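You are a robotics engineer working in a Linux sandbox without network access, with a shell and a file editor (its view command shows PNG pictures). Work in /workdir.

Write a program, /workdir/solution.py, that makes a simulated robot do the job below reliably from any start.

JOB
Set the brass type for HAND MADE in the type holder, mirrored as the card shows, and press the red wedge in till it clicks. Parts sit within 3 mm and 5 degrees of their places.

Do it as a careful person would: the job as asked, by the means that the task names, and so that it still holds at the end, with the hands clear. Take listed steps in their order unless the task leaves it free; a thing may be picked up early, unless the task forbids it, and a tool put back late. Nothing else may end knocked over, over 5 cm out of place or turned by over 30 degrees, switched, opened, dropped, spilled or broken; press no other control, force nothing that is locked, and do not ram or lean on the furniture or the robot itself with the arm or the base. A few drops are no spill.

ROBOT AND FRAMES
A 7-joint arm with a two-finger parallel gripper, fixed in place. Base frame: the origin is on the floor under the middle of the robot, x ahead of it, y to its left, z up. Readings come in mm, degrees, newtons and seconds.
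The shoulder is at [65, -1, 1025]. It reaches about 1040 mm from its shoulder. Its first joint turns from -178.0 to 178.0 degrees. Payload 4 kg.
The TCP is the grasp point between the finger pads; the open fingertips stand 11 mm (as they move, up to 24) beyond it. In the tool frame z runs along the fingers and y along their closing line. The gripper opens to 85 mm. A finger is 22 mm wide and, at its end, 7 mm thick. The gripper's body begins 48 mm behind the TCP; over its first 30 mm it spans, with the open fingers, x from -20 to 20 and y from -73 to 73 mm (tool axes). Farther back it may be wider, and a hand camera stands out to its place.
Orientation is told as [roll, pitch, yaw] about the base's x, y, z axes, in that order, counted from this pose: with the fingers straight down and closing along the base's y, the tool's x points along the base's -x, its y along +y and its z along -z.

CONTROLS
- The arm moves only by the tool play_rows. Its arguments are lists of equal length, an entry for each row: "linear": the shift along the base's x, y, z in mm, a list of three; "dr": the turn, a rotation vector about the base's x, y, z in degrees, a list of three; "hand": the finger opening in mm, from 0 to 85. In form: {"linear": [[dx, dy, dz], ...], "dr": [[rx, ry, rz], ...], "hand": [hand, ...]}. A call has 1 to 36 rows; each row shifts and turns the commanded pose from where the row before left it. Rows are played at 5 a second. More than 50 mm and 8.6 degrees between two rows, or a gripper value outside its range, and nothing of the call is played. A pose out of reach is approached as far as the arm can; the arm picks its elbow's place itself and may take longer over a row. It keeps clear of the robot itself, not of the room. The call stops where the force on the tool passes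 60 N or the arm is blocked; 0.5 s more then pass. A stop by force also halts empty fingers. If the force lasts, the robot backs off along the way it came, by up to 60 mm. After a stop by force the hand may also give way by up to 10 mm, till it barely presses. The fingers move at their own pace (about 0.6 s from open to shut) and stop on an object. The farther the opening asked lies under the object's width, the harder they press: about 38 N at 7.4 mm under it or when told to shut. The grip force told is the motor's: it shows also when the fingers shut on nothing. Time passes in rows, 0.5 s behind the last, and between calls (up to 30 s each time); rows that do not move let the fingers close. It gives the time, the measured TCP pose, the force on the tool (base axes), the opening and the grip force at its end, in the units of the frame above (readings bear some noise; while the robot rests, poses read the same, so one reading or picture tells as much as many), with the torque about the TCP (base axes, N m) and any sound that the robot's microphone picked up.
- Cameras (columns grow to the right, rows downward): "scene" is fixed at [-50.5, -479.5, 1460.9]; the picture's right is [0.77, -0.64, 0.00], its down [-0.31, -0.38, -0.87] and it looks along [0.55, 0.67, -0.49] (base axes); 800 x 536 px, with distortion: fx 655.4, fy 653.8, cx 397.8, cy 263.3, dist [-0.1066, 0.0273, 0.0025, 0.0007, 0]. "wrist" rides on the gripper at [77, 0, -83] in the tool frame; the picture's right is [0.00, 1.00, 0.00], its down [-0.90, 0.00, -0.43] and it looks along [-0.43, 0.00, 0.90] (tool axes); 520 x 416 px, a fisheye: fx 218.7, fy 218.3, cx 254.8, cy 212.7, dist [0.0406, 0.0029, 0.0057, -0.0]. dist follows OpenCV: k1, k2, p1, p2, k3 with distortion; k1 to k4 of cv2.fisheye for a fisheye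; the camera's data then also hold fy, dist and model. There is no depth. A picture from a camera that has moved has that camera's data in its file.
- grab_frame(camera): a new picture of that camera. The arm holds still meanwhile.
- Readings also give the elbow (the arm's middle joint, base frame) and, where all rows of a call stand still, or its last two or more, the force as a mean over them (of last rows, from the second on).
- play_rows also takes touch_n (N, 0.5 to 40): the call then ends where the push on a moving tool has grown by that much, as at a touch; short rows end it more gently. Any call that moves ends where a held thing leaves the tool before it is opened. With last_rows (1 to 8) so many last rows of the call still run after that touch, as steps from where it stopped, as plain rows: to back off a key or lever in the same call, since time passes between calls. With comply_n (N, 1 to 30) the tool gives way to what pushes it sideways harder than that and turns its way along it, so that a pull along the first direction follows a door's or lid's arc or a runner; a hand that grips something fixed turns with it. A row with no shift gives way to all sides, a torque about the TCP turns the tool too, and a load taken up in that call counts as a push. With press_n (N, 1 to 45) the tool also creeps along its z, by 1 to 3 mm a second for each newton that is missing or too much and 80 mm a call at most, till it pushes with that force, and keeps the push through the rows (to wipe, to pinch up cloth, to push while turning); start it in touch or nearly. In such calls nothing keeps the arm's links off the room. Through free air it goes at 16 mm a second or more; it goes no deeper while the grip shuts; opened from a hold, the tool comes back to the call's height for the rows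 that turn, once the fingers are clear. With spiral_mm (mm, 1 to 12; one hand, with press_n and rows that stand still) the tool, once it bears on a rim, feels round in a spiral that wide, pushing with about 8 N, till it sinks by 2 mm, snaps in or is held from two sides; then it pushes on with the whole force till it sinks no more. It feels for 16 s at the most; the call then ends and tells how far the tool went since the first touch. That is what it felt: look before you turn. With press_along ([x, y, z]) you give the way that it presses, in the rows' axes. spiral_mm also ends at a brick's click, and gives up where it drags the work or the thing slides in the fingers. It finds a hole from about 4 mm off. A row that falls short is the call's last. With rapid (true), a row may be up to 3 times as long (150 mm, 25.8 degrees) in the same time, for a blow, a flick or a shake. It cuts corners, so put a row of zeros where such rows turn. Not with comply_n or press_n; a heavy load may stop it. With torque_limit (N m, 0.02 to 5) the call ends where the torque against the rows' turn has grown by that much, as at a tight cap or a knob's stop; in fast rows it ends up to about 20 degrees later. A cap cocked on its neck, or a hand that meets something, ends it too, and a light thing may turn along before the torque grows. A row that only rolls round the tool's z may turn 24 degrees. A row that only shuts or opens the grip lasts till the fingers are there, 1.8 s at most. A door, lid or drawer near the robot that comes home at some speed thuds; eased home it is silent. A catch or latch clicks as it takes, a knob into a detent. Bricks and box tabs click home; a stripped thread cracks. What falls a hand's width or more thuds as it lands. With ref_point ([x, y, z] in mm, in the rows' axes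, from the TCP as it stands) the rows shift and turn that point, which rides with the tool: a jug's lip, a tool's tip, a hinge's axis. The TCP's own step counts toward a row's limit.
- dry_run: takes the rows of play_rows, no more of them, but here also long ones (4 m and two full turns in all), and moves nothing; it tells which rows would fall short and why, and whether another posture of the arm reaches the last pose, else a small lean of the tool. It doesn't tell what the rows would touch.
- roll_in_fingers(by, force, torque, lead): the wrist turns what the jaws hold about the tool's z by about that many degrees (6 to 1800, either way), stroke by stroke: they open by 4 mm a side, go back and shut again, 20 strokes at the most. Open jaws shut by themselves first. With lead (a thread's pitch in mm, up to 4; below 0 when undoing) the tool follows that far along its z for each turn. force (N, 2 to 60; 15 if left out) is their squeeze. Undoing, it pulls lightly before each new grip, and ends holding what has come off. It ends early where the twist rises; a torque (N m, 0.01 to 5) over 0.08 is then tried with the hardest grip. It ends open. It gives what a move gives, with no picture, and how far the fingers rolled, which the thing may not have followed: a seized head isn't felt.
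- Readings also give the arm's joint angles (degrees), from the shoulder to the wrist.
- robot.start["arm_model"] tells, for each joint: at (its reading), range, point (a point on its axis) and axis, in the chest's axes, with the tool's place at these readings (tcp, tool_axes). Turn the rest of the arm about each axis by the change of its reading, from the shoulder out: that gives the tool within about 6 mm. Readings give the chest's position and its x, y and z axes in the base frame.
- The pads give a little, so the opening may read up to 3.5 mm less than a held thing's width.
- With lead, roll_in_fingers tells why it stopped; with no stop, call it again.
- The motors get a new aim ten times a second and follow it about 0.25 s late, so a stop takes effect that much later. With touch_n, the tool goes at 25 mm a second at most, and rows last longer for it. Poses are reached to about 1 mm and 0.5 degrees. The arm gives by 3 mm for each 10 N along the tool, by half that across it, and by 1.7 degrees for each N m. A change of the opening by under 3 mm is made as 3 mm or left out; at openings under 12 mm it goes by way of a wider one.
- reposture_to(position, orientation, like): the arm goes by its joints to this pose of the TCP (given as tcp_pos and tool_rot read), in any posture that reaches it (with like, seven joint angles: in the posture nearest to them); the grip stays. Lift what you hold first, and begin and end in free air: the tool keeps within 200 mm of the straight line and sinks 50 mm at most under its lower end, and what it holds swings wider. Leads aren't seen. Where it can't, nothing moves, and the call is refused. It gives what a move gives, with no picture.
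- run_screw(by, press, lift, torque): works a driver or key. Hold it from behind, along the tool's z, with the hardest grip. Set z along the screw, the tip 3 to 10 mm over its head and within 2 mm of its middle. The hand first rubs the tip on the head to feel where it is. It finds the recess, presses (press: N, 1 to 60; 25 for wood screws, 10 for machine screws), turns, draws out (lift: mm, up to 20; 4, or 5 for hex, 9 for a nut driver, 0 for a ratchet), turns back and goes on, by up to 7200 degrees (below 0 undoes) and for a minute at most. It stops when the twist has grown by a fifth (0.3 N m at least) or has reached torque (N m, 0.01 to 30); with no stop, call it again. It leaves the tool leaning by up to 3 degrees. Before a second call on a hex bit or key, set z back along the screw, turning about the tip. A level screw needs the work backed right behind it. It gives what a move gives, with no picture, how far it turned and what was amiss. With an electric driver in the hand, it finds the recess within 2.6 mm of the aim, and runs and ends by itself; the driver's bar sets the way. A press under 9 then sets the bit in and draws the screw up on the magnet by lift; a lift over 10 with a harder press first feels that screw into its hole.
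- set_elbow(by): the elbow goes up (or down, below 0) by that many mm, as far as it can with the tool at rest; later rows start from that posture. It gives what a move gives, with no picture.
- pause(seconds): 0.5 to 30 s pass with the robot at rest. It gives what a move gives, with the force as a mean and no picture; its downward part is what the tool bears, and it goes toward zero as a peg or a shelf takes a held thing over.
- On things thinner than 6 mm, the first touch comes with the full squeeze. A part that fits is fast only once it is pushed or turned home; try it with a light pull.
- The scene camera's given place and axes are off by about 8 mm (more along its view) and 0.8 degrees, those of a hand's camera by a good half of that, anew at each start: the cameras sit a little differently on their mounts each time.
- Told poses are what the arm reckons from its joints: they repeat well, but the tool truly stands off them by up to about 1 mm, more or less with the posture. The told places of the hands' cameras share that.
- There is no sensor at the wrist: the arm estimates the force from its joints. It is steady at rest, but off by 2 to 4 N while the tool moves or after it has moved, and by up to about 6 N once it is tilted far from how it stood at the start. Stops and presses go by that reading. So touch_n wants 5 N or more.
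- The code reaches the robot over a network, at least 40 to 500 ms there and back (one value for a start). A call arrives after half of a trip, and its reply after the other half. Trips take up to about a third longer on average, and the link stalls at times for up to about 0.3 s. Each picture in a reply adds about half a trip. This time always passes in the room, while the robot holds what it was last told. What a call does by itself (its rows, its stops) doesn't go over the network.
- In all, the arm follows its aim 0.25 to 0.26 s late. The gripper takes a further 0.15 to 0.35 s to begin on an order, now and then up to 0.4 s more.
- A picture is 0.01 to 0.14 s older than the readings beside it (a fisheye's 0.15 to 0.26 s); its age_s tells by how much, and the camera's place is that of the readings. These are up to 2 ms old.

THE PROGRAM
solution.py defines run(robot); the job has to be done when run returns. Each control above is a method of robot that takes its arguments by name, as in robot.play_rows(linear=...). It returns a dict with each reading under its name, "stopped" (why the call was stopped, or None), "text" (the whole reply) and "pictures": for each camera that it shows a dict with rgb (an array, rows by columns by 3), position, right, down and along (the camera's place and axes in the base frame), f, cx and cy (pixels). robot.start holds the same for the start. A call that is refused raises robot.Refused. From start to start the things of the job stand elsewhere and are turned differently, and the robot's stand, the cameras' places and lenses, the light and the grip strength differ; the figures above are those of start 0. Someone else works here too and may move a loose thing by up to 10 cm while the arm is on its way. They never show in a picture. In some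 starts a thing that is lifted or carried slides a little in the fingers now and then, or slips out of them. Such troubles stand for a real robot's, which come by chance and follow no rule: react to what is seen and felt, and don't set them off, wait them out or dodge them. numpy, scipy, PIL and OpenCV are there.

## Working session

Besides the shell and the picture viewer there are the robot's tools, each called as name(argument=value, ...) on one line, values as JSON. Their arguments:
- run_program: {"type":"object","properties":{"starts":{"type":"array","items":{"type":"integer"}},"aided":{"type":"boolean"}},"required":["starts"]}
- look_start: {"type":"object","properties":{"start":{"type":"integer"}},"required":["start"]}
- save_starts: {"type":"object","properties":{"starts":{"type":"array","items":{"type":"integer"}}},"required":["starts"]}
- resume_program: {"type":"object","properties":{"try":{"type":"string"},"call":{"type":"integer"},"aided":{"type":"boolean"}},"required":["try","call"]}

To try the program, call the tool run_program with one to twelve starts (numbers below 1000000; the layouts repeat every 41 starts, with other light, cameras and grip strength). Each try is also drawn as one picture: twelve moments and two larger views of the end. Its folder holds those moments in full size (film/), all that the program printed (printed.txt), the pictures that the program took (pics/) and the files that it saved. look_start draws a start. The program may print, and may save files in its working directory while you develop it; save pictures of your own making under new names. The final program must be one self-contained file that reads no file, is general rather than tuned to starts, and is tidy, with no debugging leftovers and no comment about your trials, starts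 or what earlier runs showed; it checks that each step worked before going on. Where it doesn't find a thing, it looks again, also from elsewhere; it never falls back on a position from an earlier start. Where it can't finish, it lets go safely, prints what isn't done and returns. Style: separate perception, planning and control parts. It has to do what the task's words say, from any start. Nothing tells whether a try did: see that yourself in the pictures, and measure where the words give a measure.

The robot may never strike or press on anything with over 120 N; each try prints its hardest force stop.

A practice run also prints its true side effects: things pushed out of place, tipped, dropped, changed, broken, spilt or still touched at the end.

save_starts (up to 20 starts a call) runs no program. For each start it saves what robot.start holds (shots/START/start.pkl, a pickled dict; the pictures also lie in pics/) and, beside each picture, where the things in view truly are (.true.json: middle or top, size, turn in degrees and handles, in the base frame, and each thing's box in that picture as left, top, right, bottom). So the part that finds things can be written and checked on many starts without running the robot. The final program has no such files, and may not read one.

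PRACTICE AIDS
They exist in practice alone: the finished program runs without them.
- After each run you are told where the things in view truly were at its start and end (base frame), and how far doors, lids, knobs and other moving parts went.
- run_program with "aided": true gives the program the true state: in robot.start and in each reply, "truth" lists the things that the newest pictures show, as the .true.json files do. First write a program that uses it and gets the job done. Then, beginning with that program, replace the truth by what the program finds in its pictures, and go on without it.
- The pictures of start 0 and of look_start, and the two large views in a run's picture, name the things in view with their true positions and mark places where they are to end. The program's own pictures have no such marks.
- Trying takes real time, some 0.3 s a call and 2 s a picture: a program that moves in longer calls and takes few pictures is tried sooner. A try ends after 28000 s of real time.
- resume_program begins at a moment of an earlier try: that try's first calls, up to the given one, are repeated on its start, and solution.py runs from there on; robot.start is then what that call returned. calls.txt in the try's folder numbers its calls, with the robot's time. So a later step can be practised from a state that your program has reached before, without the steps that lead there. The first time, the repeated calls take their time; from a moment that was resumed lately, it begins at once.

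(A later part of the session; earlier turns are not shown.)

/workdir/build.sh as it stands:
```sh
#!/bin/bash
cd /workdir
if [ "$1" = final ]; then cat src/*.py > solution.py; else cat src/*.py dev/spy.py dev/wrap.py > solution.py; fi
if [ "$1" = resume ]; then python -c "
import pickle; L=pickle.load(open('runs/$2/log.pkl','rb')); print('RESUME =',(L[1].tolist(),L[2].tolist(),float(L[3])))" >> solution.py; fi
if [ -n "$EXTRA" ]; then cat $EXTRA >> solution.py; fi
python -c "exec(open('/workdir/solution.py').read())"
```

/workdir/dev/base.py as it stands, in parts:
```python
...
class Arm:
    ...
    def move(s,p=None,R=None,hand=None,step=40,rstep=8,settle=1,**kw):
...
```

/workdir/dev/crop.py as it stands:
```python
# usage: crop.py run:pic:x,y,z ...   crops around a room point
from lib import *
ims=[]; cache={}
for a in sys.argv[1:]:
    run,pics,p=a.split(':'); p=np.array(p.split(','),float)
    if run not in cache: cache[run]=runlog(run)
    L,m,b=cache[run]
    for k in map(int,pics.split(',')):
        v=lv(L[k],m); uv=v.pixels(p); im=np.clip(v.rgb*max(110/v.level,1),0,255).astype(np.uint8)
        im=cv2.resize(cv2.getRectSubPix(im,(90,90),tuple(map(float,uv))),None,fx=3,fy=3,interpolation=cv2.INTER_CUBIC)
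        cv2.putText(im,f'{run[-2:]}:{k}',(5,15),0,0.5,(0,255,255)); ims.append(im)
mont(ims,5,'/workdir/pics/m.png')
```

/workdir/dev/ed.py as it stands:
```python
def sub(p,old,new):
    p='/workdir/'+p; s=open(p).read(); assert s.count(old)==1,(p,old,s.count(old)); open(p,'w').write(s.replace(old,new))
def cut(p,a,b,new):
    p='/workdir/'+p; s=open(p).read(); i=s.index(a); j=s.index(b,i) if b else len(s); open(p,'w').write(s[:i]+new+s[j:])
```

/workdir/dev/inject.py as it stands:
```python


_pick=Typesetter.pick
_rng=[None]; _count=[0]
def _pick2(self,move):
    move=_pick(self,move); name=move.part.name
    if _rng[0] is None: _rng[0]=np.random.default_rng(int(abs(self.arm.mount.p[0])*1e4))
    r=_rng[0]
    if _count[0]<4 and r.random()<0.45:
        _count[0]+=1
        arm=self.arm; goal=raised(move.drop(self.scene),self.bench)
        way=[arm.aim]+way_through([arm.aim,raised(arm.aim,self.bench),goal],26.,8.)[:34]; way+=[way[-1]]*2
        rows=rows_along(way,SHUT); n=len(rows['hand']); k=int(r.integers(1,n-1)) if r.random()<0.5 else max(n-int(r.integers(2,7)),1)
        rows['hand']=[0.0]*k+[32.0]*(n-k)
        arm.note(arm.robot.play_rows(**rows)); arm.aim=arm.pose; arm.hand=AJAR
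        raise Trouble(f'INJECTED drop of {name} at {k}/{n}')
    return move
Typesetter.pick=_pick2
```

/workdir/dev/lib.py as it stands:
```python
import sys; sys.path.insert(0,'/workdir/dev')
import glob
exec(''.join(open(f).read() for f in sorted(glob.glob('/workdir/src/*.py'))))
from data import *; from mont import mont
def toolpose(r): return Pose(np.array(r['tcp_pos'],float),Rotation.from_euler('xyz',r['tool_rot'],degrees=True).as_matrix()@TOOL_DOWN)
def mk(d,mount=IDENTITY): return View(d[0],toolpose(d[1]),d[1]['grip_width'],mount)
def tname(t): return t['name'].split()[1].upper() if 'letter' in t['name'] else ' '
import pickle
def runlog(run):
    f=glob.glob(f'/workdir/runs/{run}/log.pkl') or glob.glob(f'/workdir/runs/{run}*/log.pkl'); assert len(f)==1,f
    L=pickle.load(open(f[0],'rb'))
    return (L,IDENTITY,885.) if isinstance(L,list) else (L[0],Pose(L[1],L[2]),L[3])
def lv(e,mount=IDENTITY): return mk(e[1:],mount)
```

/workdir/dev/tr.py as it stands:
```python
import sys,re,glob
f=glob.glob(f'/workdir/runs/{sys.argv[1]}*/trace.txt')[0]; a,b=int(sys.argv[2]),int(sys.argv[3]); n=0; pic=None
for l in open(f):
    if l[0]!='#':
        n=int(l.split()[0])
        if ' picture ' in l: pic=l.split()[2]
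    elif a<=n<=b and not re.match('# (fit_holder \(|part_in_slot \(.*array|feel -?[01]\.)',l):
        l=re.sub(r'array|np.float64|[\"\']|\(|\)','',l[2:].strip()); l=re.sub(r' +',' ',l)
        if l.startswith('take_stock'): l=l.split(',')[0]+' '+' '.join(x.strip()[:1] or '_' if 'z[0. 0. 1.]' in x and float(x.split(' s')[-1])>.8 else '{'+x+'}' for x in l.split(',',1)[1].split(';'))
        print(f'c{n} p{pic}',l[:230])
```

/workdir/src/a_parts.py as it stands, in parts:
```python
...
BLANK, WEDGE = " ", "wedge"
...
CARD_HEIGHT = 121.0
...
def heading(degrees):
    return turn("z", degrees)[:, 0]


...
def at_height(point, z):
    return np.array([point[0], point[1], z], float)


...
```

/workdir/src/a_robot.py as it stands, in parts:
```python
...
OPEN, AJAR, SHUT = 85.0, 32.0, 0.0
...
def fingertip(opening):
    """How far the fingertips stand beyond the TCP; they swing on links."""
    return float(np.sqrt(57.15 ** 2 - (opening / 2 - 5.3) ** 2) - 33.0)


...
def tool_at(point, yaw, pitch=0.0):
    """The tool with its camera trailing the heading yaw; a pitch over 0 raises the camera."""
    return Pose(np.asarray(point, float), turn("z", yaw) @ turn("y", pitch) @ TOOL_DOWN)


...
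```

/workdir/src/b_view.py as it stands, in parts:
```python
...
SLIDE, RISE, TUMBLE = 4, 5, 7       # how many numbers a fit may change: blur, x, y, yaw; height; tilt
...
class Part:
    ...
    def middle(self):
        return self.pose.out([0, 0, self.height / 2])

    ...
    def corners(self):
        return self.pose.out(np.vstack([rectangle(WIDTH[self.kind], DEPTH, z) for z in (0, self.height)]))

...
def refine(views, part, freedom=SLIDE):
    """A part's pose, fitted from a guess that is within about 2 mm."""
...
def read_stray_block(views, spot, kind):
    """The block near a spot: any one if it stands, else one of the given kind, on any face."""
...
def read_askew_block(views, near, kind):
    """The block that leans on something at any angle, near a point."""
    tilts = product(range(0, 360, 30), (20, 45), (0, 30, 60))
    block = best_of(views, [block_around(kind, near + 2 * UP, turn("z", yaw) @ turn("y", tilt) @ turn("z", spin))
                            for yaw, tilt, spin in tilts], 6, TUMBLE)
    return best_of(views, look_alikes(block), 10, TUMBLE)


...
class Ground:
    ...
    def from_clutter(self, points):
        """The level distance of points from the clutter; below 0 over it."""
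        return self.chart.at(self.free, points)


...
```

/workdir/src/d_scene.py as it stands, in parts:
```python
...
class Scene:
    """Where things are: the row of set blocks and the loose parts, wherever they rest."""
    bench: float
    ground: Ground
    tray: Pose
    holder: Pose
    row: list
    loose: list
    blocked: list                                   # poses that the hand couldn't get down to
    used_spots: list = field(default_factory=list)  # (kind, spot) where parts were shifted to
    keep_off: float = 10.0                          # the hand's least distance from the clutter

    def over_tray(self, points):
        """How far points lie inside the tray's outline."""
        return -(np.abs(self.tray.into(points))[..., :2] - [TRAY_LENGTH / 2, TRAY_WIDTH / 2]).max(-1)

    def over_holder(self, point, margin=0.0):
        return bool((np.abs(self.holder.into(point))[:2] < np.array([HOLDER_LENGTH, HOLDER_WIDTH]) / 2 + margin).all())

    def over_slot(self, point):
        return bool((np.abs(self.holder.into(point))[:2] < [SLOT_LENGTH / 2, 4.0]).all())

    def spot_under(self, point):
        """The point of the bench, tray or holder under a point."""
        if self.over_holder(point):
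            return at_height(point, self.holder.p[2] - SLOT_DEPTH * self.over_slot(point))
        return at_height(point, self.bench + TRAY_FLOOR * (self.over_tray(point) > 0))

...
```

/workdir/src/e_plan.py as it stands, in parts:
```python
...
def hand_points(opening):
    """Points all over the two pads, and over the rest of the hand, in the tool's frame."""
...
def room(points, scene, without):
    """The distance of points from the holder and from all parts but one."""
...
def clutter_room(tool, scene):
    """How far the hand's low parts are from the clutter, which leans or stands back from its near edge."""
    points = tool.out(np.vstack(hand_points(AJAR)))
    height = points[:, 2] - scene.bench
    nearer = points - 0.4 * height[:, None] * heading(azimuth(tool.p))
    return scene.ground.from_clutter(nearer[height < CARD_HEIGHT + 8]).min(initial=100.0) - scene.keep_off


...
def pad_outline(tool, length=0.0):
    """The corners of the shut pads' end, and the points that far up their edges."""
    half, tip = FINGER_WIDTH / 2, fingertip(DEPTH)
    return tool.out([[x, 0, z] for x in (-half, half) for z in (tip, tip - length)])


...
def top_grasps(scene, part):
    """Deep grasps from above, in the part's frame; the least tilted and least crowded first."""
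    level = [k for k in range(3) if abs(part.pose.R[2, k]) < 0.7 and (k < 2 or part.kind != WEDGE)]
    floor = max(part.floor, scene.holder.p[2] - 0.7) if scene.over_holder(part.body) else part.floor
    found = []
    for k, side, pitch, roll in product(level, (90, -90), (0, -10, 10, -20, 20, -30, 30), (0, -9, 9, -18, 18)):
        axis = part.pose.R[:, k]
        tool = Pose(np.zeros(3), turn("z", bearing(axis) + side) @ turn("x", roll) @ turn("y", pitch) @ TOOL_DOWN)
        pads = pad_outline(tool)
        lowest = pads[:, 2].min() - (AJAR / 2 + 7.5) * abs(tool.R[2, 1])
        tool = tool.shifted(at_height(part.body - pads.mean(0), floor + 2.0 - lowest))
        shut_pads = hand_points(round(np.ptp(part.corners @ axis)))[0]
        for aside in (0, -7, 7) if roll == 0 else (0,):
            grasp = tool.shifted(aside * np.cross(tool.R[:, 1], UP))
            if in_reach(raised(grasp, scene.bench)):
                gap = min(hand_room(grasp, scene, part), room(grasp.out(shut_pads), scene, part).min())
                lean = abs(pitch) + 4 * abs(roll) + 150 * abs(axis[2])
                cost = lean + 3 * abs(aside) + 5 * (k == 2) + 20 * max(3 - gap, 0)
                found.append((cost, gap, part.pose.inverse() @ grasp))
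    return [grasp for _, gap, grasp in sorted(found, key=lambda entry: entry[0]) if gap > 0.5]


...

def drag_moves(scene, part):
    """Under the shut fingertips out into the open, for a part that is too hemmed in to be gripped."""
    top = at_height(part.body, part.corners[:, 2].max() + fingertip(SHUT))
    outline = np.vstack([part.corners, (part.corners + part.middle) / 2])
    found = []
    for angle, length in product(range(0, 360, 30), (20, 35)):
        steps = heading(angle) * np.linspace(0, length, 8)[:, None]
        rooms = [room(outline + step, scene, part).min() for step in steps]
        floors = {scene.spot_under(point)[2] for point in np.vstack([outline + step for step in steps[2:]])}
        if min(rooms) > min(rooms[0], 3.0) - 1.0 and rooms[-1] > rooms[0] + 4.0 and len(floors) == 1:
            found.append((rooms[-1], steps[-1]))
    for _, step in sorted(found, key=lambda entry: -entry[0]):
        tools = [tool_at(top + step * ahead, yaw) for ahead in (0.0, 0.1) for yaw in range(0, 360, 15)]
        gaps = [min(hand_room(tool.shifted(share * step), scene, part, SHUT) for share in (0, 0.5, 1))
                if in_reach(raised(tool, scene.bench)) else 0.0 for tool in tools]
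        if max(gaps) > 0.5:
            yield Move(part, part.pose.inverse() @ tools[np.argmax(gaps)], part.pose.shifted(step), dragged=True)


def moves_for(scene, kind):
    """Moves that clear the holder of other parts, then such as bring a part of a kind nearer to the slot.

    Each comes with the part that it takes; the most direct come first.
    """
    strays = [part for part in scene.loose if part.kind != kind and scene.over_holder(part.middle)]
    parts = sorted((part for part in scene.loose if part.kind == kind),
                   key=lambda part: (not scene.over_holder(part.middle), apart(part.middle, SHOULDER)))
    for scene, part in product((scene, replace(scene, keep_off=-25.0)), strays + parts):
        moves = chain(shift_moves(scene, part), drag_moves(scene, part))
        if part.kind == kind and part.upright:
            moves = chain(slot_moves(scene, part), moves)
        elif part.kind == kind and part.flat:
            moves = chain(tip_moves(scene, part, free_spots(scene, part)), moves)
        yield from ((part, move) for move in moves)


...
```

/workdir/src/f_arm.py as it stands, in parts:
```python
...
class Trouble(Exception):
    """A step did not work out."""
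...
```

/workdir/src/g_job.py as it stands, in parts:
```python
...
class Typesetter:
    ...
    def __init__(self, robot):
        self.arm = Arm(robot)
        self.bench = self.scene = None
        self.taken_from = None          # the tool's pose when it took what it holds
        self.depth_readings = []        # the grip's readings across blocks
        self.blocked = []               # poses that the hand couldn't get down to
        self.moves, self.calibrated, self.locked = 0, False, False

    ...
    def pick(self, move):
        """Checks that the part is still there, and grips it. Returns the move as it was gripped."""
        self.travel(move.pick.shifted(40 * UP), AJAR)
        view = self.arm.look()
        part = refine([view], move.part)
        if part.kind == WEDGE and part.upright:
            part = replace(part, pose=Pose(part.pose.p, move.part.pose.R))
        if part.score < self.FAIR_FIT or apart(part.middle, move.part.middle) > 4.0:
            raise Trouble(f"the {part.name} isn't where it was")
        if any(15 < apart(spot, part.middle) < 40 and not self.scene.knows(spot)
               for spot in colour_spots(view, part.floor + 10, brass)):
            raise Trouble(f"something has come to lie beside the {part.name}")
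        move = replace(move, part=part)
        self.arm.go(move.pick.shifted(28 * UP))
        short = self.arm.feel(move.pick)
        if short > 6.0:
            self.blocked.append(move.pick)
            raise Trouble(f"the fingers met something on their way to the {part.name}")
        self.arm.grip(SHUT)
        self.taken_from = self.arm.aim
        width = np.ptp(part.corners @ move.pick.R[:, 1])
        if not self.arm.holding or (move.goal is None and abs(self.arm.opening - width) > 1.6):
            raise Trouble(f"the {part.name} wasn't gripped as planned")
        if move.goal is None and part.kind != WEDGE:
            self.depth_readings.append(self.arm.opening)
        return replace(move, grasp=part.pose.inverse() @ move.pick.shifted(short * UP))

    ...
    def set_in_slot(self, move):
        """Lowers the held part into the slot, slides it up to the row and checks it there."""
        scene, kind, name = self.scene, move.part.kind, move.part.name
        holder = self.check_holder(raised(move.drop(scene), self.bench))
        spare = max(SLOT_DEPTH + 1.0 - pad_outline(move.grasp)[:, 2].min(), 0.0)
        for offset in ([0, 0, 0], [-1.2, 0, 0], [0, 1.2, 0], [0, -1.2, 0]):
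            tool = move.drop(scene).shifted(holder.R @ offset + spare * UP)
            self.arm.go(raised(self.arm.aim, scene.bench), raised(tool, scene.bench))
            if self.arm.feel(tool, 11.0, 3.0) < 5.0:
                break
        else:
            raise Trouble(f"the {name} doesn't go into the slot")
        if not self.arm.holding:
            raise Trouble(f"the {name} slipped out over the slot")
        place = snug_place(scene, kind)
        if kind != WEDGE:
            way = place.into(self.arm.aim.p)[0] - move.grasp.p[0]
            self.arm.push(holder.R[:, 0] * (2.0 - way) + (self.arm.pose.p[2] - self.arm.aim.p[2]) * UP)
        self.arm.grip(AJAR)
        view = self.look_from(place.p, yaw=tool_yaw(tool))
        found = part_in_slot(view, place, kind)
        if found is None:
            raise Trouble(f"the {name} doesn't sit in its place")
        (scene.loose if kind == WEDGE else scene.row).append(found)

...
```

```bash
cd /workdir; grep '^#' runs/026_start24/trace.txt | grep -E "inspect|PRINT|pick|drag" | cut -c1-220 | head -40; python dev/tr.py 026_start24 160 176 2>/dev/null | cut -c1-220
```

```text
# inspect (array([460., 426., 900.]), ' ', 'None')
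# inspect (array([337., 330., 895.]), 'wedge', "'wedge' [330.9 336.  893.4] z[ 0.7 -0.7  0. ] yaw132.7 fl885.4 s0.92")
# pick ("'H' [492.8 322.5 901.9] z[0. 0. 1.] yaw-98.5 fl890.4 s0.89", 'd', array([ 0.1, -0.3,  0. ]), 'slot', 'pitch', 0, 'w', 16.7)
# PRINT Setback: INJECTED drop of letter A at 15/20.
# inspect (array([461., 425., 900.]), 'A', 'None')
# inspect (array([397.,  45., 929.]), 'A', "'A' [399.1  41.6 932.9] z[0. 0. 1.] yaw-81.0 fl921.4 s0.89")
# inspect (array([335., 331., 895.]), 'wedge', "'wedge' [331.3 335.9 893.4] z[ 0.7 -0.7  0. ] yaw132.3 fl885.4 s0.92")
# PRINT Setback: INJECTED drop of letter A at 2/5.
# inspect (array([463., 424., 900.]), 'A', 'None')
# inspect (array([387.,  16., 929.]), 'A', "'A' [388.9  12.4 922. ] z[ 0.2 -1.  -0. ] yaw8.2 fl910.1 s0.75")
# inspect (array([336., 330., 895.]), 'wedge', "'wedge' [331.1 336.  893.4] z[ 0.7 -0.7  0. ] yaw132.0 fl885.4 s0.92")
# PRINT Setback: the letter A wasn't gripped as planned.
# inspect (array([461., 425., 900.]), 'A', 'None')
# inspect (array([390.,  12., 929.]), 'A', "'A' [388.9  12.4 922.2] z[ 0.2 -1.   0. ] yaw10.2 fl910.4 s0.76")
# inspect (array([336., 331., 895.]), 'wedge', "'wedge' [331.1 335.9 893.4] z[ 0.7 -0.7  0. ] yaw132.2 fl885.4 s0.92")
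# PRINT Setback: the letter A wasn't gripped as planned.
# inspect (array([460., 425., 900.]), 'A', 'None')
# inspect (array([391.,  14., 929.]), 'A', "'A' [389.   14.1 922.4] z[ 0.2 -1.   0. ] yaw10.6 fl910.7 s0.79")
# inspect (array([336., 330., 895.]), 'wedge', "'wedge' [331.  335.9 893.4] z[ 0.7 -0.7  0. ] yaw132.2 fl885.4 s0.92")
# PRINT Setback: the letter A wasn't gripped as planned.
# inspect (array([461., 426., 900.]), 'A', 'None')
# inspect (array([389.,  10., 929.]), 'A', "'A' [389.2  11.2 922.3] z[ 0.2 -1.  -0. ] yaw9.9 fl910.6 s0.74")
# inspect (array([332., 330., 895.]), 'wedge', "'wedge' [331.  336.  893.4] z[ 0.7 -0.7  0. ] yaw132.4 fl885.4 s0.92")
# pick ("'A' [389.2  11.2 922.3] z[ 0.2 -1.  -0. ] yaw9.0 fl910.6 s0.81", 'd', array([-0., -0.,  0.]), array([486., 112., 897.]), 'pitch', 0, 'w', 18.8)
# inspect (array([485., 100., 897.]), 'A', "'A' [481.8 101.4 893.4] z[-0.2 -1.   0. ] yaw81.2 fl885.4 s0.86")
# pick ("'A' [482.  101.3 893.4] z[-0.1 -1.   0. ] yaw81.5 fl885.4 s0.94", 'd', array([ 0.3, -0.1,  0. ]), array([485., 100., 885.]), 'pitch', 50, 'w', 17.3)
# inspect (array([485., 100., 897.]), 'A', "'A' [484.4 100.1 896.9] z[0. 0. 1.] yaw126.1 fl885.4 s0.89")
# pick ("'A' [484.7  99.7 896.9] z[0. 0. 1.] yaw125.9 fl885.4 s0.89", 'd', array([ 0.3, -0.4,  0. ]), 'slot', 'pitch', 0, 'w', 16.7)
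# pick ("'N' [558.4 363.9 901.9] z[0. 0. 1.] yaw-104.9 fl890.4 s0.91", 'd', array([-0.5, -0.1,  0. ]), 'slot', 'pitch', 0, 'w', 17.3)
# PRINT Setback: INJECTED drop of letter D at 13/15.
# inspect (array([463., 425., 900.]), 'D', 'None')
# inspect (array([383.,  42., 929.]), 'D', "'D' [388.4  42.4 926.6] z[ 0.7 -0.3  0.6] yaw-100.3 fl911.1 s0.77")
# inspect (array([336., 330., 895.]), 'wedge', "'wedge' [331.2 335.9 893.4] z[ 0.7 -0.7  0. ] yaw132.4 fl885.4 s0.92")
# PRINT Setback: INJECTED drop of letter D at 25/29.
# inspect (array([446., 252., 900.]), 'D', "'D' [445.8 250.3 898.9] z[-0.8  0.6  0. ] yaw53.6 fl890.4 s0.89")
# inspect (array([460., 426., 900.]), ' ', 'None')
# inspect (array([337., 329., 895.]), 'wedge', "'wedge' [331.  336.  893.4] z[ 0.7 -0.7  0. ] yaw132.4 fl885.4 s0.92")
# pick ("'D' [446.1 250.4 898.9] z[-0.8  0.6  0. ] yaw53.9 fl890.4 s0.82", 'd', array([0.3, 0.1, 0. ]), array([453., 267., 899.]), 'pitch', 10, 'w', 24.3)
# inspect (array([442., 269., 899.]), 'D', "'D' [441.2 269.  898.9] z[-1.   0.2  0. ] yaw80.2 fl890.4 s0.90")
# pick ("'D' [441.1 269.  898.9] z[-1.   0.2  0. ] yaw80.5 fl890.4 s0.93", 'd', array([-0.1, -0. ,  0. ]), array([442., 269., 890.]), 'pitch', 50, 'w', 14.8)
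c160 p64 inspect [387., 16., 929.], A, A [388.9 12.4 922. ] z[ 0.2 -1. -0. ] yaw8.2 fl910.1 s0.75
c166 p67 inspect [336., 330., 895.], wedge, wedge [331.1 336. 893.4] z[ 0.7 -0.7 0. ] yaw132.0 fl885.4 s0.92
c166 p67 take_stock 1 [ T E D K M L D N A { A [388.9 12.4 922. ] z[ 0.2 -1. -0. ] yaw8.2 fl910.1 s0.75} { wedge [331.1 336. 893.4] z[ 0.7 -0.7 0. ] yaw132.0 fl885.4 s0.92}
c172 p68 PRINT Setback: the letter A wasnt gripped as planned.
```

```bash
cd /workdir && sed -n '166,174p' runs/026_start24/calls.txt | cut -c1-200; grep -n -E "^(16[6-9]|17[0-3]|22[2-4]) " runs/026_start24/trace.txt | cut -c1-260; sed -n 1,3p runs/026_start24/trace.txt | cut -c1-200; python dev/crop.py 026_start24:60,61,62,63,64,68:389,12,922 026_start24:16,17:461,425,900 026_start24:14,15:461,425,900
```

```text
166 304.6 s grab_frame
167 306.5 s dry_run
168 309.3 s play_rows
169 309.4 s grab_frame
170 310.6 s play_rows
171 312.9 s play_rows
172 314.6 s play_rows
173 316.2 s play_rows
174 317.9 s play_rows
205:166 picture 67 look<look_from<inspect<w<look_into
208:167 dry_run choose_move<advance n6 d[ 179.  -119.1  -55.2] r[ 0. -0. 33.] h32 {} | every row is in reach
209:168 play_rows go<travel<pick<_pick2 n10 d[  83.2 -206.7    9.5] r[-0. -0. 51.] h32 {} | clock: 309.3; tcp_pos: [388.5, 12.7, 986.4]; tool_rot: [0.0, 0.1, -79.0]; ft_force: [0.0, -1.8, 0.0]; mean force: [0.01, -1.71, 0.44]; moment: [0.24, 0.09, 0.18]; grip_
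210:169 picture 68 look<pick<_pick2<w<advance
211:170 play_rows go<pick<_pick2<w n2 d[  0.5  -0.4 -11.8] r[-0. -0. -1.] h32 {} | clock: 310.6; tcp_pos: [388.7, 12.7, 974.9]; tool_rot: [-0.1, 0.1, -79.9]; ft_force: [0.3, -0.4, -0.2]; moment: [0.02, 0.06, 0.2]; grip_width: 32.5; grip_force: 0.0; joint angle
212:171 play_rows feel<w<pick<_pick2 n8 d[  0.2  -0.3 -28.1] r[0. 0. 0.] h32 {'touch_n': 9.0} | clock: 312.9; tcp_pos: [389.3, 12.6, 946.9]; tool_rot: [-0.1, 0.1, -79.8]; ft_force: [-0.2, -0.2, 0.1]; moment: [0.06, -0.14, 0.14]; grip_width: 32.5; grip_force: 0
214:172 play_rows grip<pick<_pick2<w n3 d[0. 0. 0.] r[0. 0. 0.] h0 {} | clock: 314.6; tcp_pos: [388.9, 12.5, 954.6]; tool_rot: [0.0, -0.1, -80.1]; ft_force: [-4.4, 0.2, 20.5]; mean force: [-3.13, -0.05, 13.47]; moment: [-0.23, 0.12, 0.03]; grip_width: 4.8; gri
216:173 play_rows grip<let_go n1 d[-0.3  0.4  7.9] r[0. 0. 0.] h0 {} | clock: 316.2; tcp_pos: [387.3, 12.1, 958.5]; tool_rot: [-0.3, -0.1, -80.0]; ft_force: [0.0, 0.1, 0.3]; moment: [0.03, 0.17, -0.02]; grip_width: 0.0; grip_force: 24.4; joint angles: [-51.0, 
274:222 play_rows go<pick<_pick2<w n2 d[ -0.2  -0.7 -11.7] r[-0. -0. -0.] h32 {} | clock: 415.5; tcp_pos: [390.1, 8.7, 976.1]; tool_rot: [0.0, -10.0, 99.7]; ft_force: [0.5, 0.0, 0.2]; moment: [-0.09, 0.19, 0.21]; grip_width: 31.5; grip_force: 0.0; joint angles
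275:223 play_rows feel<w<pick<_pick2 n7 d[ -0.1  -0.2 -27.9] r[0. 0. 0.] h32 {'touch_n': 9.0} | clock: 417.6; tcp_pos: [390.5, 8.5, 947.7]; tool_rot: [0.0, -10.0, 99.7]; ft_force: [-0.3, -0.6, -0.7]; moment: [0.16, 0.1, 0.28]; grip_width: 31.5; grip_force: 0.1
277:224 play_rows grip<pick<_pick2<w n3 d[0. 0. 0.] r[0. 0. 0.] h0 {} | clock: 419.6; tcp_pos: [389.6, 7.0, 956.6]; tool_rot: [-0.1, -9.7, 99.1]; ft_force: [-5.3, -4.2, 19.4]; mean force: [-3.78, -3.06, 13.16]; moment: [0.06, 0.29, 0.14]; grip_width: 1.5; grip
1 play_rows go<travel<survey n12 d[-225.2  275.7    8.9] r[ 0.  8. -4.] h85 {} | clock: 3.0; tcp_pos: [161.1, 523.9, 1122.0]; tool_rot: [0.2, 7.9, -3.8]; ft_force: [0.5, -0.9, 0.1]; mean force: [0.2, 
2 picture 0 look<survey
3 play_rows go<travel<survey n8 d[181.3 -71.    0. ] r[  0.  -0. -21.] h85 {} | clock: 5.6; tcp_pos: [343.3, 452.8, 1121.9]; tool_rot: [-0.1, 8.2, -25.0]; ft_force: [0.7, -0.8, 0.1]; mean force: [1.19
```

View /workdir/pics/m.png

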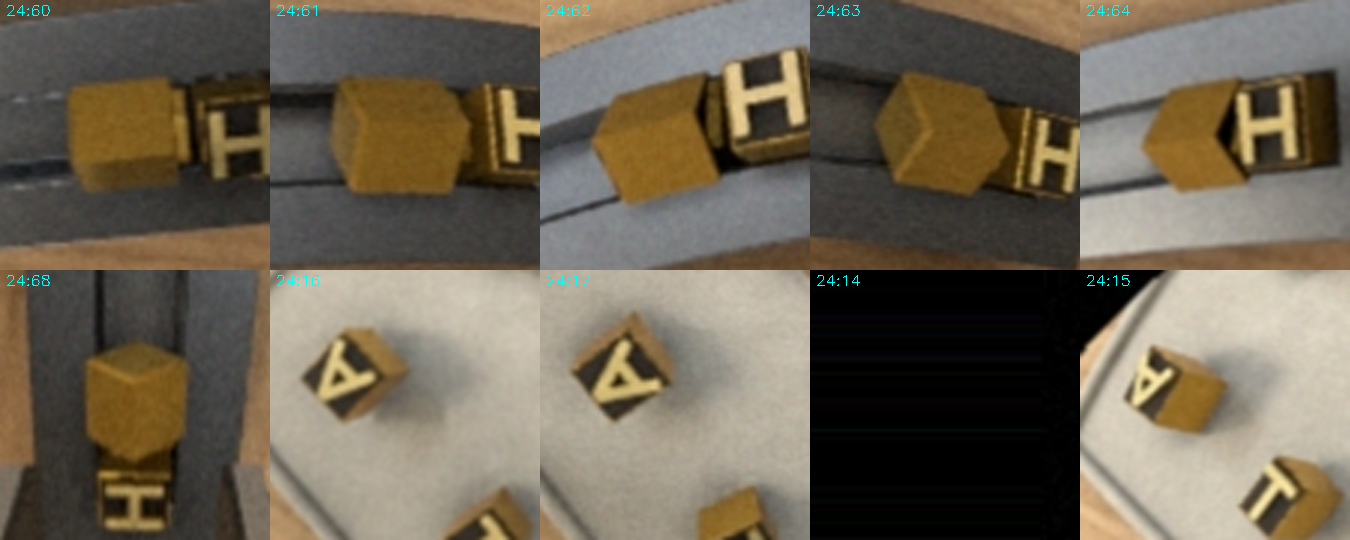

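```bash
cd /workdir && cat > /tmp/e1.py <<'EOF'
from ed import *
sub('src/d_scene.py','''    blocked: list                                   # poses that the hand couldn't get down to
    used_spots: list = field(default_factory=list)  # (kind, spot) where parts were shifted to
    keep_off: float = 10.0                          # the hand's least distance from the clutter
''','''    blocked: list                                   # poses of the hand that came to nothing
    used_spots: list = field(default_factory=list)  # (kind, spot) where parts were shifted to
    bold: bool = False                              # plans may come near the clutter and grip sloping faces
''')
sub('src/g_job.py',"# poses that the hand couldn't get down to","# poses of the hand that came to nothing")
sub('src/e_plan.py','''    return scene.ground.from_clutter(nearer[height < CARD_HEIGHT + 8]).min(initial=100.0) - scene.keep_off
''','''    gap = scene.ground.from_clutter(nearer[height < CARD_HEIGHT + 8]).min(initial=100.0)
    return gap + (25.0 if scene.bold else -10.0)
''')
sub('src/e_plan.py','replace(scene, keep_off=-25.0)','replace(scene, bold=True)')
sub('src/e_plan.py','''    level = [k for k in range(3) if abs(part.pose.R[2, k]) < 0.7 and (k < 2 or part.kind != WEDGE)]
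''','''    steepest = 0.75 if scene.bold else 0.4
    level = [k for k in range(2 if part.kind == WEDGE else 3) if abs(part.pose.R[2, k]) < steepest]
''')
cut('src/e_plan.py','def drag_moves(','        tools = [tool_at(top + step','''def drag_steps(scene, part):
    """Level steps that take a part farther from the things around it; the best first."""
    if scene.over_slot(part.middle):
        step = -18.0 * scene.holder.R[:, 0]
        return [step] if scene.over_slot(part.middle + 1.7 * step) else []
    outline = np.vstack([part.corners, (part.corners + part.middle) / 2])
    found = []
    for angle, length in product(range(0, 360, 30), (20, 35)):
        steps = heading(angle) * np.linspace(0, length, 8)[:, None]
        rooms = [room(outline + step, scene, part).min() for step in steps]
        floors = {scene.spot_under(point)[2] for point in np.vstack([outline + step for step in steps[2:]])}
        if min(rooms) > min(rooms[0], 3.0) - 1.0 and rooms[-1] > rooms[0] + 4.0 and len(floors) == 1:
            found.append((rooms[-1], steps[-1]))
    return [step for _, step in sorted(found, key=lambda entry: -entry[0])]


def drag_moves(scene, part):
    """Under the shut fingertips out into the open, for a part that is too hemmed in to be gripped."""
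    top = at_height(part.body, part.corners[:, 2].max() + fingertip(SHUT))
    for step in drag_steps(scene, part):
''')
sub('src/g_job.py','''        if not self.arm.holding or (move.goal is None and abs(self.arm.opening - width) > 1.6):
            raise Trouble(f"the {part.name} wasn't gripped as planned")
''','''        if not self.arm.holding:
            self.blocked += [move.pick] if move.goal else []
            raise Trouble(f"the fingers shut without the {part.name}")
        if move.goal is None and abs(self.arm.opening - width) > 1.6:
            raise Trouble(f"the {part.name} wasn't gripped as planned")
''')
EOF
PYTHONPATH=dev python /tmp/e1.py && grep -n keep_off src/*.py dev/*.py; cat > dev/t14.py <<'EOF'
from lib import *
def fmt(p): return f"{p.kind!r} {p.middle.round(1)} z{p.pose.R[:,2].round(2)} x{p.pose.R[:,0].round(2)} fl{p.floor:.1f} s{p.score:.2f}"
L,m,b=runlog('026_start24'); vs=[lv(L[k],m) for k in (60,61,62,63,64)]
p=refine(vs,read_stray_block(vs,np.array([389,12,911.]),'A'),RISE); print(fmt(p)); print(fmt(read_askew_block(vs,p.middle,'A')))
EOF
python dev/t14.py; grep -n "^1[23][0-9] " runs/026_start24/calls.txt | head -8
```

```text
'A' [389.8  11.7 920.7] z[ 0.12 -0.99  0.  ] x[-0.99 -0.12  0.  ] fl912.2 s0.60
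'A' [388.9  12.4 922. ] z[ 0.17 -0.99 -0.02] x[0.69 0.1  0.72] fl910.1 s0.76
120:120 212.6 s play_rows
121:121 214.3 s play_rows
122:122 215.6 s play_rows
123:123 217.9 s play_rows
124:124 221.3 s reposture_to
125:125 227.0 s play_rows
126:126 227.2 s grab_frame
127:127 229.8 s play_rows
```

```bash
cd /workdir && ./build.sh resume 026_start24 && tail -2 solution.py | cut -c1-200
```

```text
        pickle.dump((LOG,job.arm.mount.p,job.arm.mount.R,job.bench,WAYS,SEEN),open('log.pkl','wb'))
RESUME = ([4.443915774770109, 0.9382004100256897, 11.059124427401652], [[0.9999850657237445, -0.0034072223566675615, -0.004273074454138539], [0.0033797655951726627, 0.9999737033287386, -0.006416372458
```

resume_program(try="026_start24", call=122)

```text
start 24: the program ran to its end; ended at 1103 s after 467 calls; force stops 0; side effects: none; picture: runs/027_start24/film.png
truly, at the start (base frame, mm): type holder middle [391.0, 5.0, 903.0], turned -81.0 degrees; letter h type block middle [493.0, 323.0, 902.0], turned -99.0 degrees; letter a type block middle [460.0, 440.0, 902.0], turned 82.0 degrees; letter n type block middle [559.0, 364.0, 902.0], turned -106.0 degrees; letter d type block middle [427.0, 281.0, 902.0], turned -100.0 degrees; blank type block middle [515.0, 428.0, 900.0], turned -97.0 degrees; letter m type block middle [537.0, 258.0, 902.0], turned -105.0 degrees; letter a type block middle [504.0, 375.0, 902.0], turned -98.0 degrees; letter d type block middle [570.0, 417.0, 902.0], turned 75.0 degrees; letter e type block middle [438.0, 334.0, 902.0], turned -14.0 degrees; locking wedge middle [331.0, 336.0, 893.0], turned -48.0 degrees; letter l type block middle [482.0, 270.0, 902.0], turned 80.0 degrees; letter t type block middle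 [449.0, 387.0, 902.0], turned -105.0 degrees; type tray middle [498.0, 349.0, 889.0], turned -102.0 degrees; letter k type block middle [548.0, 311.0, 902.0], turned -98.0 degrees; wooden edge slicker middle [677.0, 304.0, 897.0], turned -88.0 degrees
truly, at the end (base frame, mm): type holder middle [391.0, 5.0, 903.0], turned -81.0 degrees; letter h type block middle [393.0, -9.0, 923.0], turned -81.0 degrees; letter a type block middle [379.0, 80.0, 923.0], turned -81.0 degrees; letter n type block middle [388.0, 21.0, 923.0], turned -81.0 degrees; letter d type block middle [386.0, 36.0, 923.0], turned -81.0 degrees; blank type block middle [384.0, 49.0, 921.0], turned -81.0 degrees; letter m type block middle [382.0, 63.0, 923.0], turned -81.0 degrees; letter a type block middle [390.0, 6.0, 923.0], turned -81.0 degrees; letter d type block middle [377.0, 95.0, 923.0], turned -81.0 degrees; letter e type block middle [375.0, 109.0, 923.0], turned -81.0 degrees; locking wedge middle [372.0, 125.0, 927.0], turned -80.0 degrees; letter l type block middle [482.0, 270.0, 902.0], turned 80.0 degrees; setting card middle [581.0, -20.0, 945.0], turned -89.0 degrees; letter k type block middle [548.0, 311.0, 902.0], turned -98.0 degrees; type tray middle [498.0, 349.0, 889.0], turned -102.0 degrees; letter t type block middle [449.0, 387.0, 902.0], turned -105.0 degrees
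truly, parts that move: gauge lift key slides from 0 (shut) to 16 (open) mm: -0 at the start, -0 to -0 on the way, -0 at the end; burnishing wheel turns from 0 (shut) to 360 (open) degrees: 0 at the start, 0 to 0 on the way, 0 at the end; hot stamping press lever turns from 0 (shut) to 90 (open) degrees: -0 at the start, -0 to -0 on the way, -0 at the end; hot stamping press ram slides from 0 (shut) to 65 (open) mm: -0 at the start, -0 to -0 on the way, -0 at the end; gauge foot slides from 0 (shut) to 16 (open) mm: -0 at the start, -0 to -0 on the way, -0 at the end; burnisher switch turns from 0 (shut) to 50 (open) degrees: -0 at the start, -0 to -0 on the way, -0 at the end
[c50] Setback: the fingers shut without the letter A.
[c101] Setback: the fingers shut without the letter A.
[c147] Setback: the fingers shut without the letter A.
[c199] Setback: the fingers shut without the letter A.
[c466] The type is set and the wedge has clicked in.
```

```bash
cd /workdir && grep '^#' runs/027_start24/trace.txt | grep -E "inspect.*'A'|PRINT|pick|drag" | cut -c1-200 | head -24; grep -E "^(4[4-9]|50|9[7-9]|10[01]) " runs/027_start24/trace.txt | cut -c1-330
```

```text
# inspect (array([461., 426., 900.]), 'A', 'None')
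# inspect (array([388.,  14., 929.]), 'A', "'A' [388.8  12.4 922.2] z[ 0.2 -1.  -0. ] yaw8.2 fl910.2 s0.74")
# PRINT Setback: the fingers shut without the letter A.
# inspect (array([462., 425., 900.]), 'A', 'None')
# inspect (array([389.,  10., 929.]), 'A', "'A' [388.8  12.1 922.3] z[ 0.2 -1.  -0. ] yaw9.4 fl910.6 s0.75")
# PRINT Setback: the fingers shut without the letter A.
# inspect (array([389.,  10., 929.]), 'A', "'A' [389.4   9.8 923.1] z[ 0.2 -1.   0. ] yaw12.6 fl911.1 s0.70")
# PRINT Setback: the fingers shut without the letter A.
# inspect (array([460., 426., 900.]), 'A', 'None')
# inspect (array([389.,  12., 929.]), 'A', "'A' [389.3  10.4 922.7] z[ 0.2 -1.   0. ] yaw10.6 fl910.9 s0.69")
# PRINT Setback: the fingers shut without the letter A.
# inspect (array([546., 358., 900.]), 'A', 'None')
# inspect (array([389.,  24., 929.]), 'A', "'A' [387.5  21.6 922.1] z[ 0.2 -1.  -0. ] yaw9.1 fl910.4 s0.84")
# pick ("'A' [387.4  21.9 922.1] z[ 0.2 -1.  -0. ] yaw8.9 fl910.4 s0.95", 'd', array([-0.1,  0.3,  0. ]), array([476., 127., 897.]), 'pitch', 10, 'w', 23.6)
# inspect (array([475., 116., 897.]), 'A', "'A' [466.1 117.1 893.4] z[-0.1 -1.   0. ] yaw83.5 fl885.4 s0.86")
# pick ("'A' [466.  118.6 893.4] z[-0.1 -1.   0. ] yaw81.9 fl885.4 s0.81", 'd', array([-0.1,  1.5,  0. ]), array([495., 104., 893.]), 'pitch', 20, 'w', 16.7)
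# inspect (array([488., 113., 893.]), 'A', "'A' [487.6 114.6 893.4] z[-0.6  0.8  0. ] yaw-53.1 fl885.4 s0.89")
# pick ("'A' [487.5 113.9 893.4] z[-0.6  0.8  0. ] yaw-53.6 fl885.4 s0.77", 'd', array([-0. , -0.7,  0. ]), array([488., 113., 885.]), 'pitch', 50, 'w', 17.3)
# inspect (array([488., 113., 897.]), 'A', "'A' [489.2 112.4 896.9] z[0. 0. 1.] yaw126.9 fl885.4 s0.90")
# pick ("'A' [489.3 112.4 896.9] z[0. 0. 1.] yaw126.5 fl885.4 s0.92", 'd', array([ 0.1, -0. ,  0. ]), array([485., 101., 885.]), 'pitch', 20, 'w', 16.0)
# inspect (array([485., 101., 897.]), 'A', "'A' [485.2 100.5 896.9] z[0. 0. 1.] yaw127.4 fl885.4 s0.90")
# pick ("'A' [485.4 100.1 896.9] z[0. 0. 1.] yaw127.1 fl885.4 s0.84", 'd', array([ 0.2, -0.4,  0. ]), 'slot', 'pitch', -6, 'w', 16.7)
# pick ("'N' [558.6 363.8 901.9] z[0. 0. 1.] yaw-104.6 fl890.4 s0.91", 'd', array([-0.2, -0.6,  0. ]), 'slot', 'pitch', 0, 'w', 16.7)
# pick ("'D' [427.4 281.  901.9] z[0. 0. 1.] yaw-99.2 fl890.4 s0.93", 'd', array([ 0.3, -0.2,  0. ]), 'slot', 'pitch', 0, 'w', 16.7)
44 picture 20 look<look_from<inspect<w<look_into
45 dry_run choose_move<advance n6 d[166.  -82.9 -48. ] r[-11. -17. -53.] h32 {} | every row is in reach
46 play_rows go<travel<pick<w n9 d[  77.2 -200.7   16.9] r[-10. -17. -39.] h32 {} | clock: 309.6; tcp_pos: [383.7, 18.8, 995.0]; tool_rot: [18.4, 9.4, -167.1]; ft_force: [-0.8, 1.9, 1.1]; mean force: [-0.33, 0.82, 1.22]; moment: [-0.21, -0.1, 0.12]; grip_width: 32.5; grip_force: 0.1; joint angles: [-1.5, 1.4, -23.6, 119.4, 24.7,
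47 picture 21 look<pick<w<advance
48 play_rows go<pick<w<advance n2 d[  0.1   0.5 -12.4] r[ 0.  0. -1.] h32 {} | clock: 311.0; tcp_pos: [384.4, 19.3, 982.4]; tool_rot: [18.4, 9.4, -168.1]; ft_force: [0.3, 1.4, 0.7]; moment: [-0.11, 0.1, -0.08]; grip_width: 32.5; grip_force: 0.0; joint angles: [-1.0, 3.0, -23.8, 120.6, 26.3, 54.0, -27.5]
49 play_rows feel<w<pick<w n8 d[ -0.4   0.  -28.1] r[0. 0. 0.] h32 {'touch_n': 9.0} | clock: 313.3; tcp_pos: [384.1, 18.9, 954.2]; tool_rot: [18.4, 9.3, -168.0]; ft_force: [0.4, 0.0, 1.2]; moment: [0.07, 0.08, 0.09]; grip_width: 32.5; grip_force: 0.1; joint angles: [0.0, 5.9, -23.6, 124.0, 30.0, 49.2, -32.5]
50 play_rows grip<pick<w<advance n3 d[0. 0. 0.] r[0. 0. 0.] h0 {} | clock: 315.2; tcp_pos: [384.5, 21.6, 958.4]; tool_rot: [18.1, 9.7, -168.3]; ft_force: [-2.3, 3.9, 10.5]; mean force: [-1.96, 3.41, 7.64]; moment: [-0.14, 0.06, 0.07]; grip_width: 0.0; grip_force: 25.2; joint angles: [0.0, 5.4, -23.7, 123.6, 29.3, 49.6, -32.3]
97 play_rows go<travel<pick<w n11 d[ 166.2 -201.5   15.1] r[-14. -10. -54.] h32 {} | clock: 411.9; tcp_pos: [388.1, 19.7, 992.4]; tool_rot: [18.1, 0.1, -170.4]; ft_force: [0.2, 0.1, 0.8]; mean force: [0.55, -0.41, 0.66]; moment: [-0.03, 0.05, 0.02]; grip_width: 31.5; grip_force: 0.0; joint angles: [-26.0, 14.7, -55.6, 110.3, 31.
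98 picture 43 look<pick<w<advance
99 play_rows go<pick<w<advance n2 d[ -0.4   0.5 -11.8] r[-0.  0. -1.] h32 {} | clock: 413.3; tcp_pos: [387.4, 20.4, 981.3]; tool_rot: [18.1, 0.1, -170.8]; ft_force: [-0.1, 0.1, 1.2]; moment: [0.02, 0.0, 0.08]; grip_width: 31.5; grip_force: 0.0; joint angles: [-24.7, 15.8, -54.9, 111.6, 32.1, 69.4, -34.9]
100 play_rows feel<w<pick<w n8 d[  0.   -0.2 -28.2] r[0. 0. 0.] h32 {'touch_n': 9.0} | clock: 415.6; tcp_pos: [387.4, 20.0, 952.6]; tool_rot: [18.1, 0.1, -170.8]; ft_force: [-0.9, -0.6, 0.9]; moment: [0.05, -0.04, -0.02]; grip_width: 31.5; grip_force: 0.0; joint angles: [-22.1, 18.6, -52.9, 114.8, 35.2, 65.5, -39.2]
101 play_rows grip<pick<w<advance n3 d[0. 0. 0.] r[0. 0. 0.] h0 {} | clock: 417.5; tcp_pos: [388.1, 25.9, 957.1]; tool_rot: [17.3, 0.1, -170.8]; ft_force: [-3.5, 8.7, 9.2]; mean force: [-2.79, 5.36, 7.02]; moment: [0.45, -0.11, 0.1]; grip_width: 0.0; grip_force: 20.5; joint angles: [-22.3, 18.4, -53.4, 113.8, 34.1, 66.1, -38.4]
```

```bash
cd /workdir && cat > /tmp/e1.py <<'EOF'
from ed import *
sub('src/e_plan.py','''        shut_pads = hand_points(round(np.ptp(part.corners @ axis)))[0]
''','''        width = np.ptp(part.corners @ axis)
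        upper_tip = pad_outline(tool)[:, 2].mean() + width / 2 * abs(tool.R[2, 1])
        if upper_tip > part.corners[:, 2].max() - 4.5:
            continue
        shut_pads = hand_points(round(width))[0]
''')
EOF
PYTHONPATH=dev python /tmp/e1.py && ./build.sh resume 026_start24 && python dev/plan.py plain 2>&1 | grep -v -E "^[0-9]+ \[([123], ){9}[123]\]" | head; (timeout 500 python dev/plan.py fall 0 100 2>&1 | tail -12)
```

```text
times [0.   0.01 0.19]
0:3 1:3 2:3 3:3 4:3 5:1 6:1 7:3 8:3 9:1 10:1 11:3 12:2 13:1 14:4 15:5 16:3 17:1 18:3 19:2 20:3 
21 FAIL 6 stage 3 [261. 454. 896.] z[-0. -0. -1.] gap 8
 22:3 23:5 24:3 25:3 26:5 27:5 28:1 29:3 30:2 31:5 32:3 33:3 
34 FAIL None stage 0 [639. 287. 892.] z[ 0.2 -1.   0. ] gap 3
 35:3 36:3 37:5 38:3 39:3 40:4 41:2 42:5 43:3 44:3 45:5 46:1 47:5 48:3 49:2 50:5 51:3 52:3 53:3 54:3 55:5 56:5 57:5 58:3 59:4 60:3 61:3 62:3 63:2 64:1 65:3 66:2 67:3 68:2 69:3 70:3 71:2 72:1 73:2 74:1 75:3 76:5 77:4 78:3 79:1 80:5 81:3 82:2 83:3 84:3 85:2 86:3 87:3 88:3 89:3 90:3 91:2 92:3 93:1 94:3 95:3 
96 FAIL 6 stage 8 [348. 365. 896.] z[-0.  0. -1.] gap 3
 97:5 98:1 99:3 times [0.01 0.19 2.58]
```

resume_program(try="026_start24", call=122)

```text
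start 24: the program ran to its end; ended at 725 s after 264 calls; force stops 0; side effects: none; picture: runs/028_start24/film.png
truly, at the start (base frame, mm): type holder middle [391.0, 5.0, 903.0], turned -81.0 degrees; letter h type block middle [493.0, 323.0, 902.0], turned -99.0 degrees; letter a type block middle [460.0, 440.0, 902.0], turned 82.0 degrees; letter n type block middle [559.0, 364.0, 902.0], turned -106.0 degrees; letter d type block middle [427.0, 281.0, 902.0], turned -100.0 degrees; blank type block middle [515.0, 428.0, 900.0], turned -97.0 degrees; letter m type block middle [537.0, 258.0, 902.0], turned -105.0 degrees; letter a type block middle [504.0, 375.0, 902.0], turned -98.0 degrees; letter d type block middle [570.0, 417.0, 902.0], turned 75.0 degrees; letter e type block middle [438.0, 334.0, 902.0], turned -14.0 degrees; locking wedge middle [331.0, 336.0, 893.0], turned -48.0 degrees; letter l type block middle [482.0, 270.0, 902.0], turned 80.0 degrees; letter t type block middle [449.0, 387.0, 902.0], turned -105.0 degrees; type tray middle [498.0, 349.0, 889.0], turned -102.0 degrees; letter k type block middle [548.0, 311.0, 902.0], turned -98.0 degrees; wooden edge slicker middle [677.0, 304.0, 897.0], turned -88.0 degrees
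truly, at the end (base frame, mm): type holder middle [391.0, 5.0, 903.0], turned -81.0 degrees; letter h type block middle [393.0, -9.0, 923.0], turned -81.0 degrees; letter a type block middle [379.0, 80.0, 923.0], turned -81.0 degrees; letter n type block middle [388.0, 21.0, 923.0], turned -81.0 degrees; letter d type block middle [385.0, 36.0, 923.0], turned -81.0 degrees; blank type block middle [384.0, 49.0, 921.0], turned -81.0 degrees; letter m type block middle [382.0, 63.0, 923.0], turned -81.0 degrees; letter a type block middle [390.0, 6.0, 923.0], turned -81.0 degrees; letter d type block middle [376.0, 96.0, 923.0], turned -81.0 degrees; letter e type block middle [374.0, 110.0, 923.0], turned -81.0 degrees; locking wedge middle [372.0, 125.0, 927.0], turned -81.0 degrees; letter l type block middle [482.0, 270.0, 902.0], turned 80.0 degrees; setting card middle [581.0, -20.0, 945.0], turned -89.0 degrees; letter k type block middle [548.0, 311.0, 902.0], turned -98.0 degrees; type tray middle [498.0, 349.0, 889.0], turned -102.0 degrees; letter t type block middle [449.0, 387.0, 902.0], turned -105.0 degrees
truly, parts that move: burnisher switch turns from 0 (shut) to 50 (open) degrees: -0 at the start, -0 to -0 on the way, -0 at the end; burnishing wheel turns from 0 (shut) to 360 (open) degrees: 0 at the start, 0 to 0 on the way, 0 at the end; gauge lift key slides from 0 (shut) to 16 (open) mm: -0 at the start, -0 to -0 on the way, -0 at the end; gauge foot slides from 0 (shut) to 16 (open) mm: -0 at the start, -0 to -0 on the way, -0 at the end
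[c263] The type is set and the wedge has clicked in.
```

```bash
cd /workdir && EXTRA=dev/inject.py ./build.sh; grep '^#' runs/028_start24/trace.txt | grep -E "drag|pick" | cut -c1-170 | head -4
```

```text
# drag ("'A' [388.9  12.4 922.2] z[ 0.2 -1.  -0. ] yaw8.5 fl910.3 s0.75", array([-3., 18.,  0.]))
# pick ("'A' [387.1  23.9 922.6] z[ 0.2 -1.  -0. ] yaw9.2 fl910.8 s0.91", 'd', array([-0.,  0.,  0.]), array([478., 128., 897.]), 'pitch', 10, 'w', 23.2)
# pick ("'A' [466.4 118.5 893.4] z[-0.2 -1.   0. ] yaw79.8 fl885.4 s0.82", 'd', array([-0. ,  1.6,  0. ]), array([496., 104., 893.]), 'pitch', 20, 'w', 17.3)
# pick ("'A' [487.6 116.  893.4] z[-0.6  0.8  0. ] yaw-53.3 fl885.4 s0.81", 'd', array([-0.1, -0.3,  0. ]), array([489., 114., 885.]), 'pitch', 50, 'w', 16.7)
```

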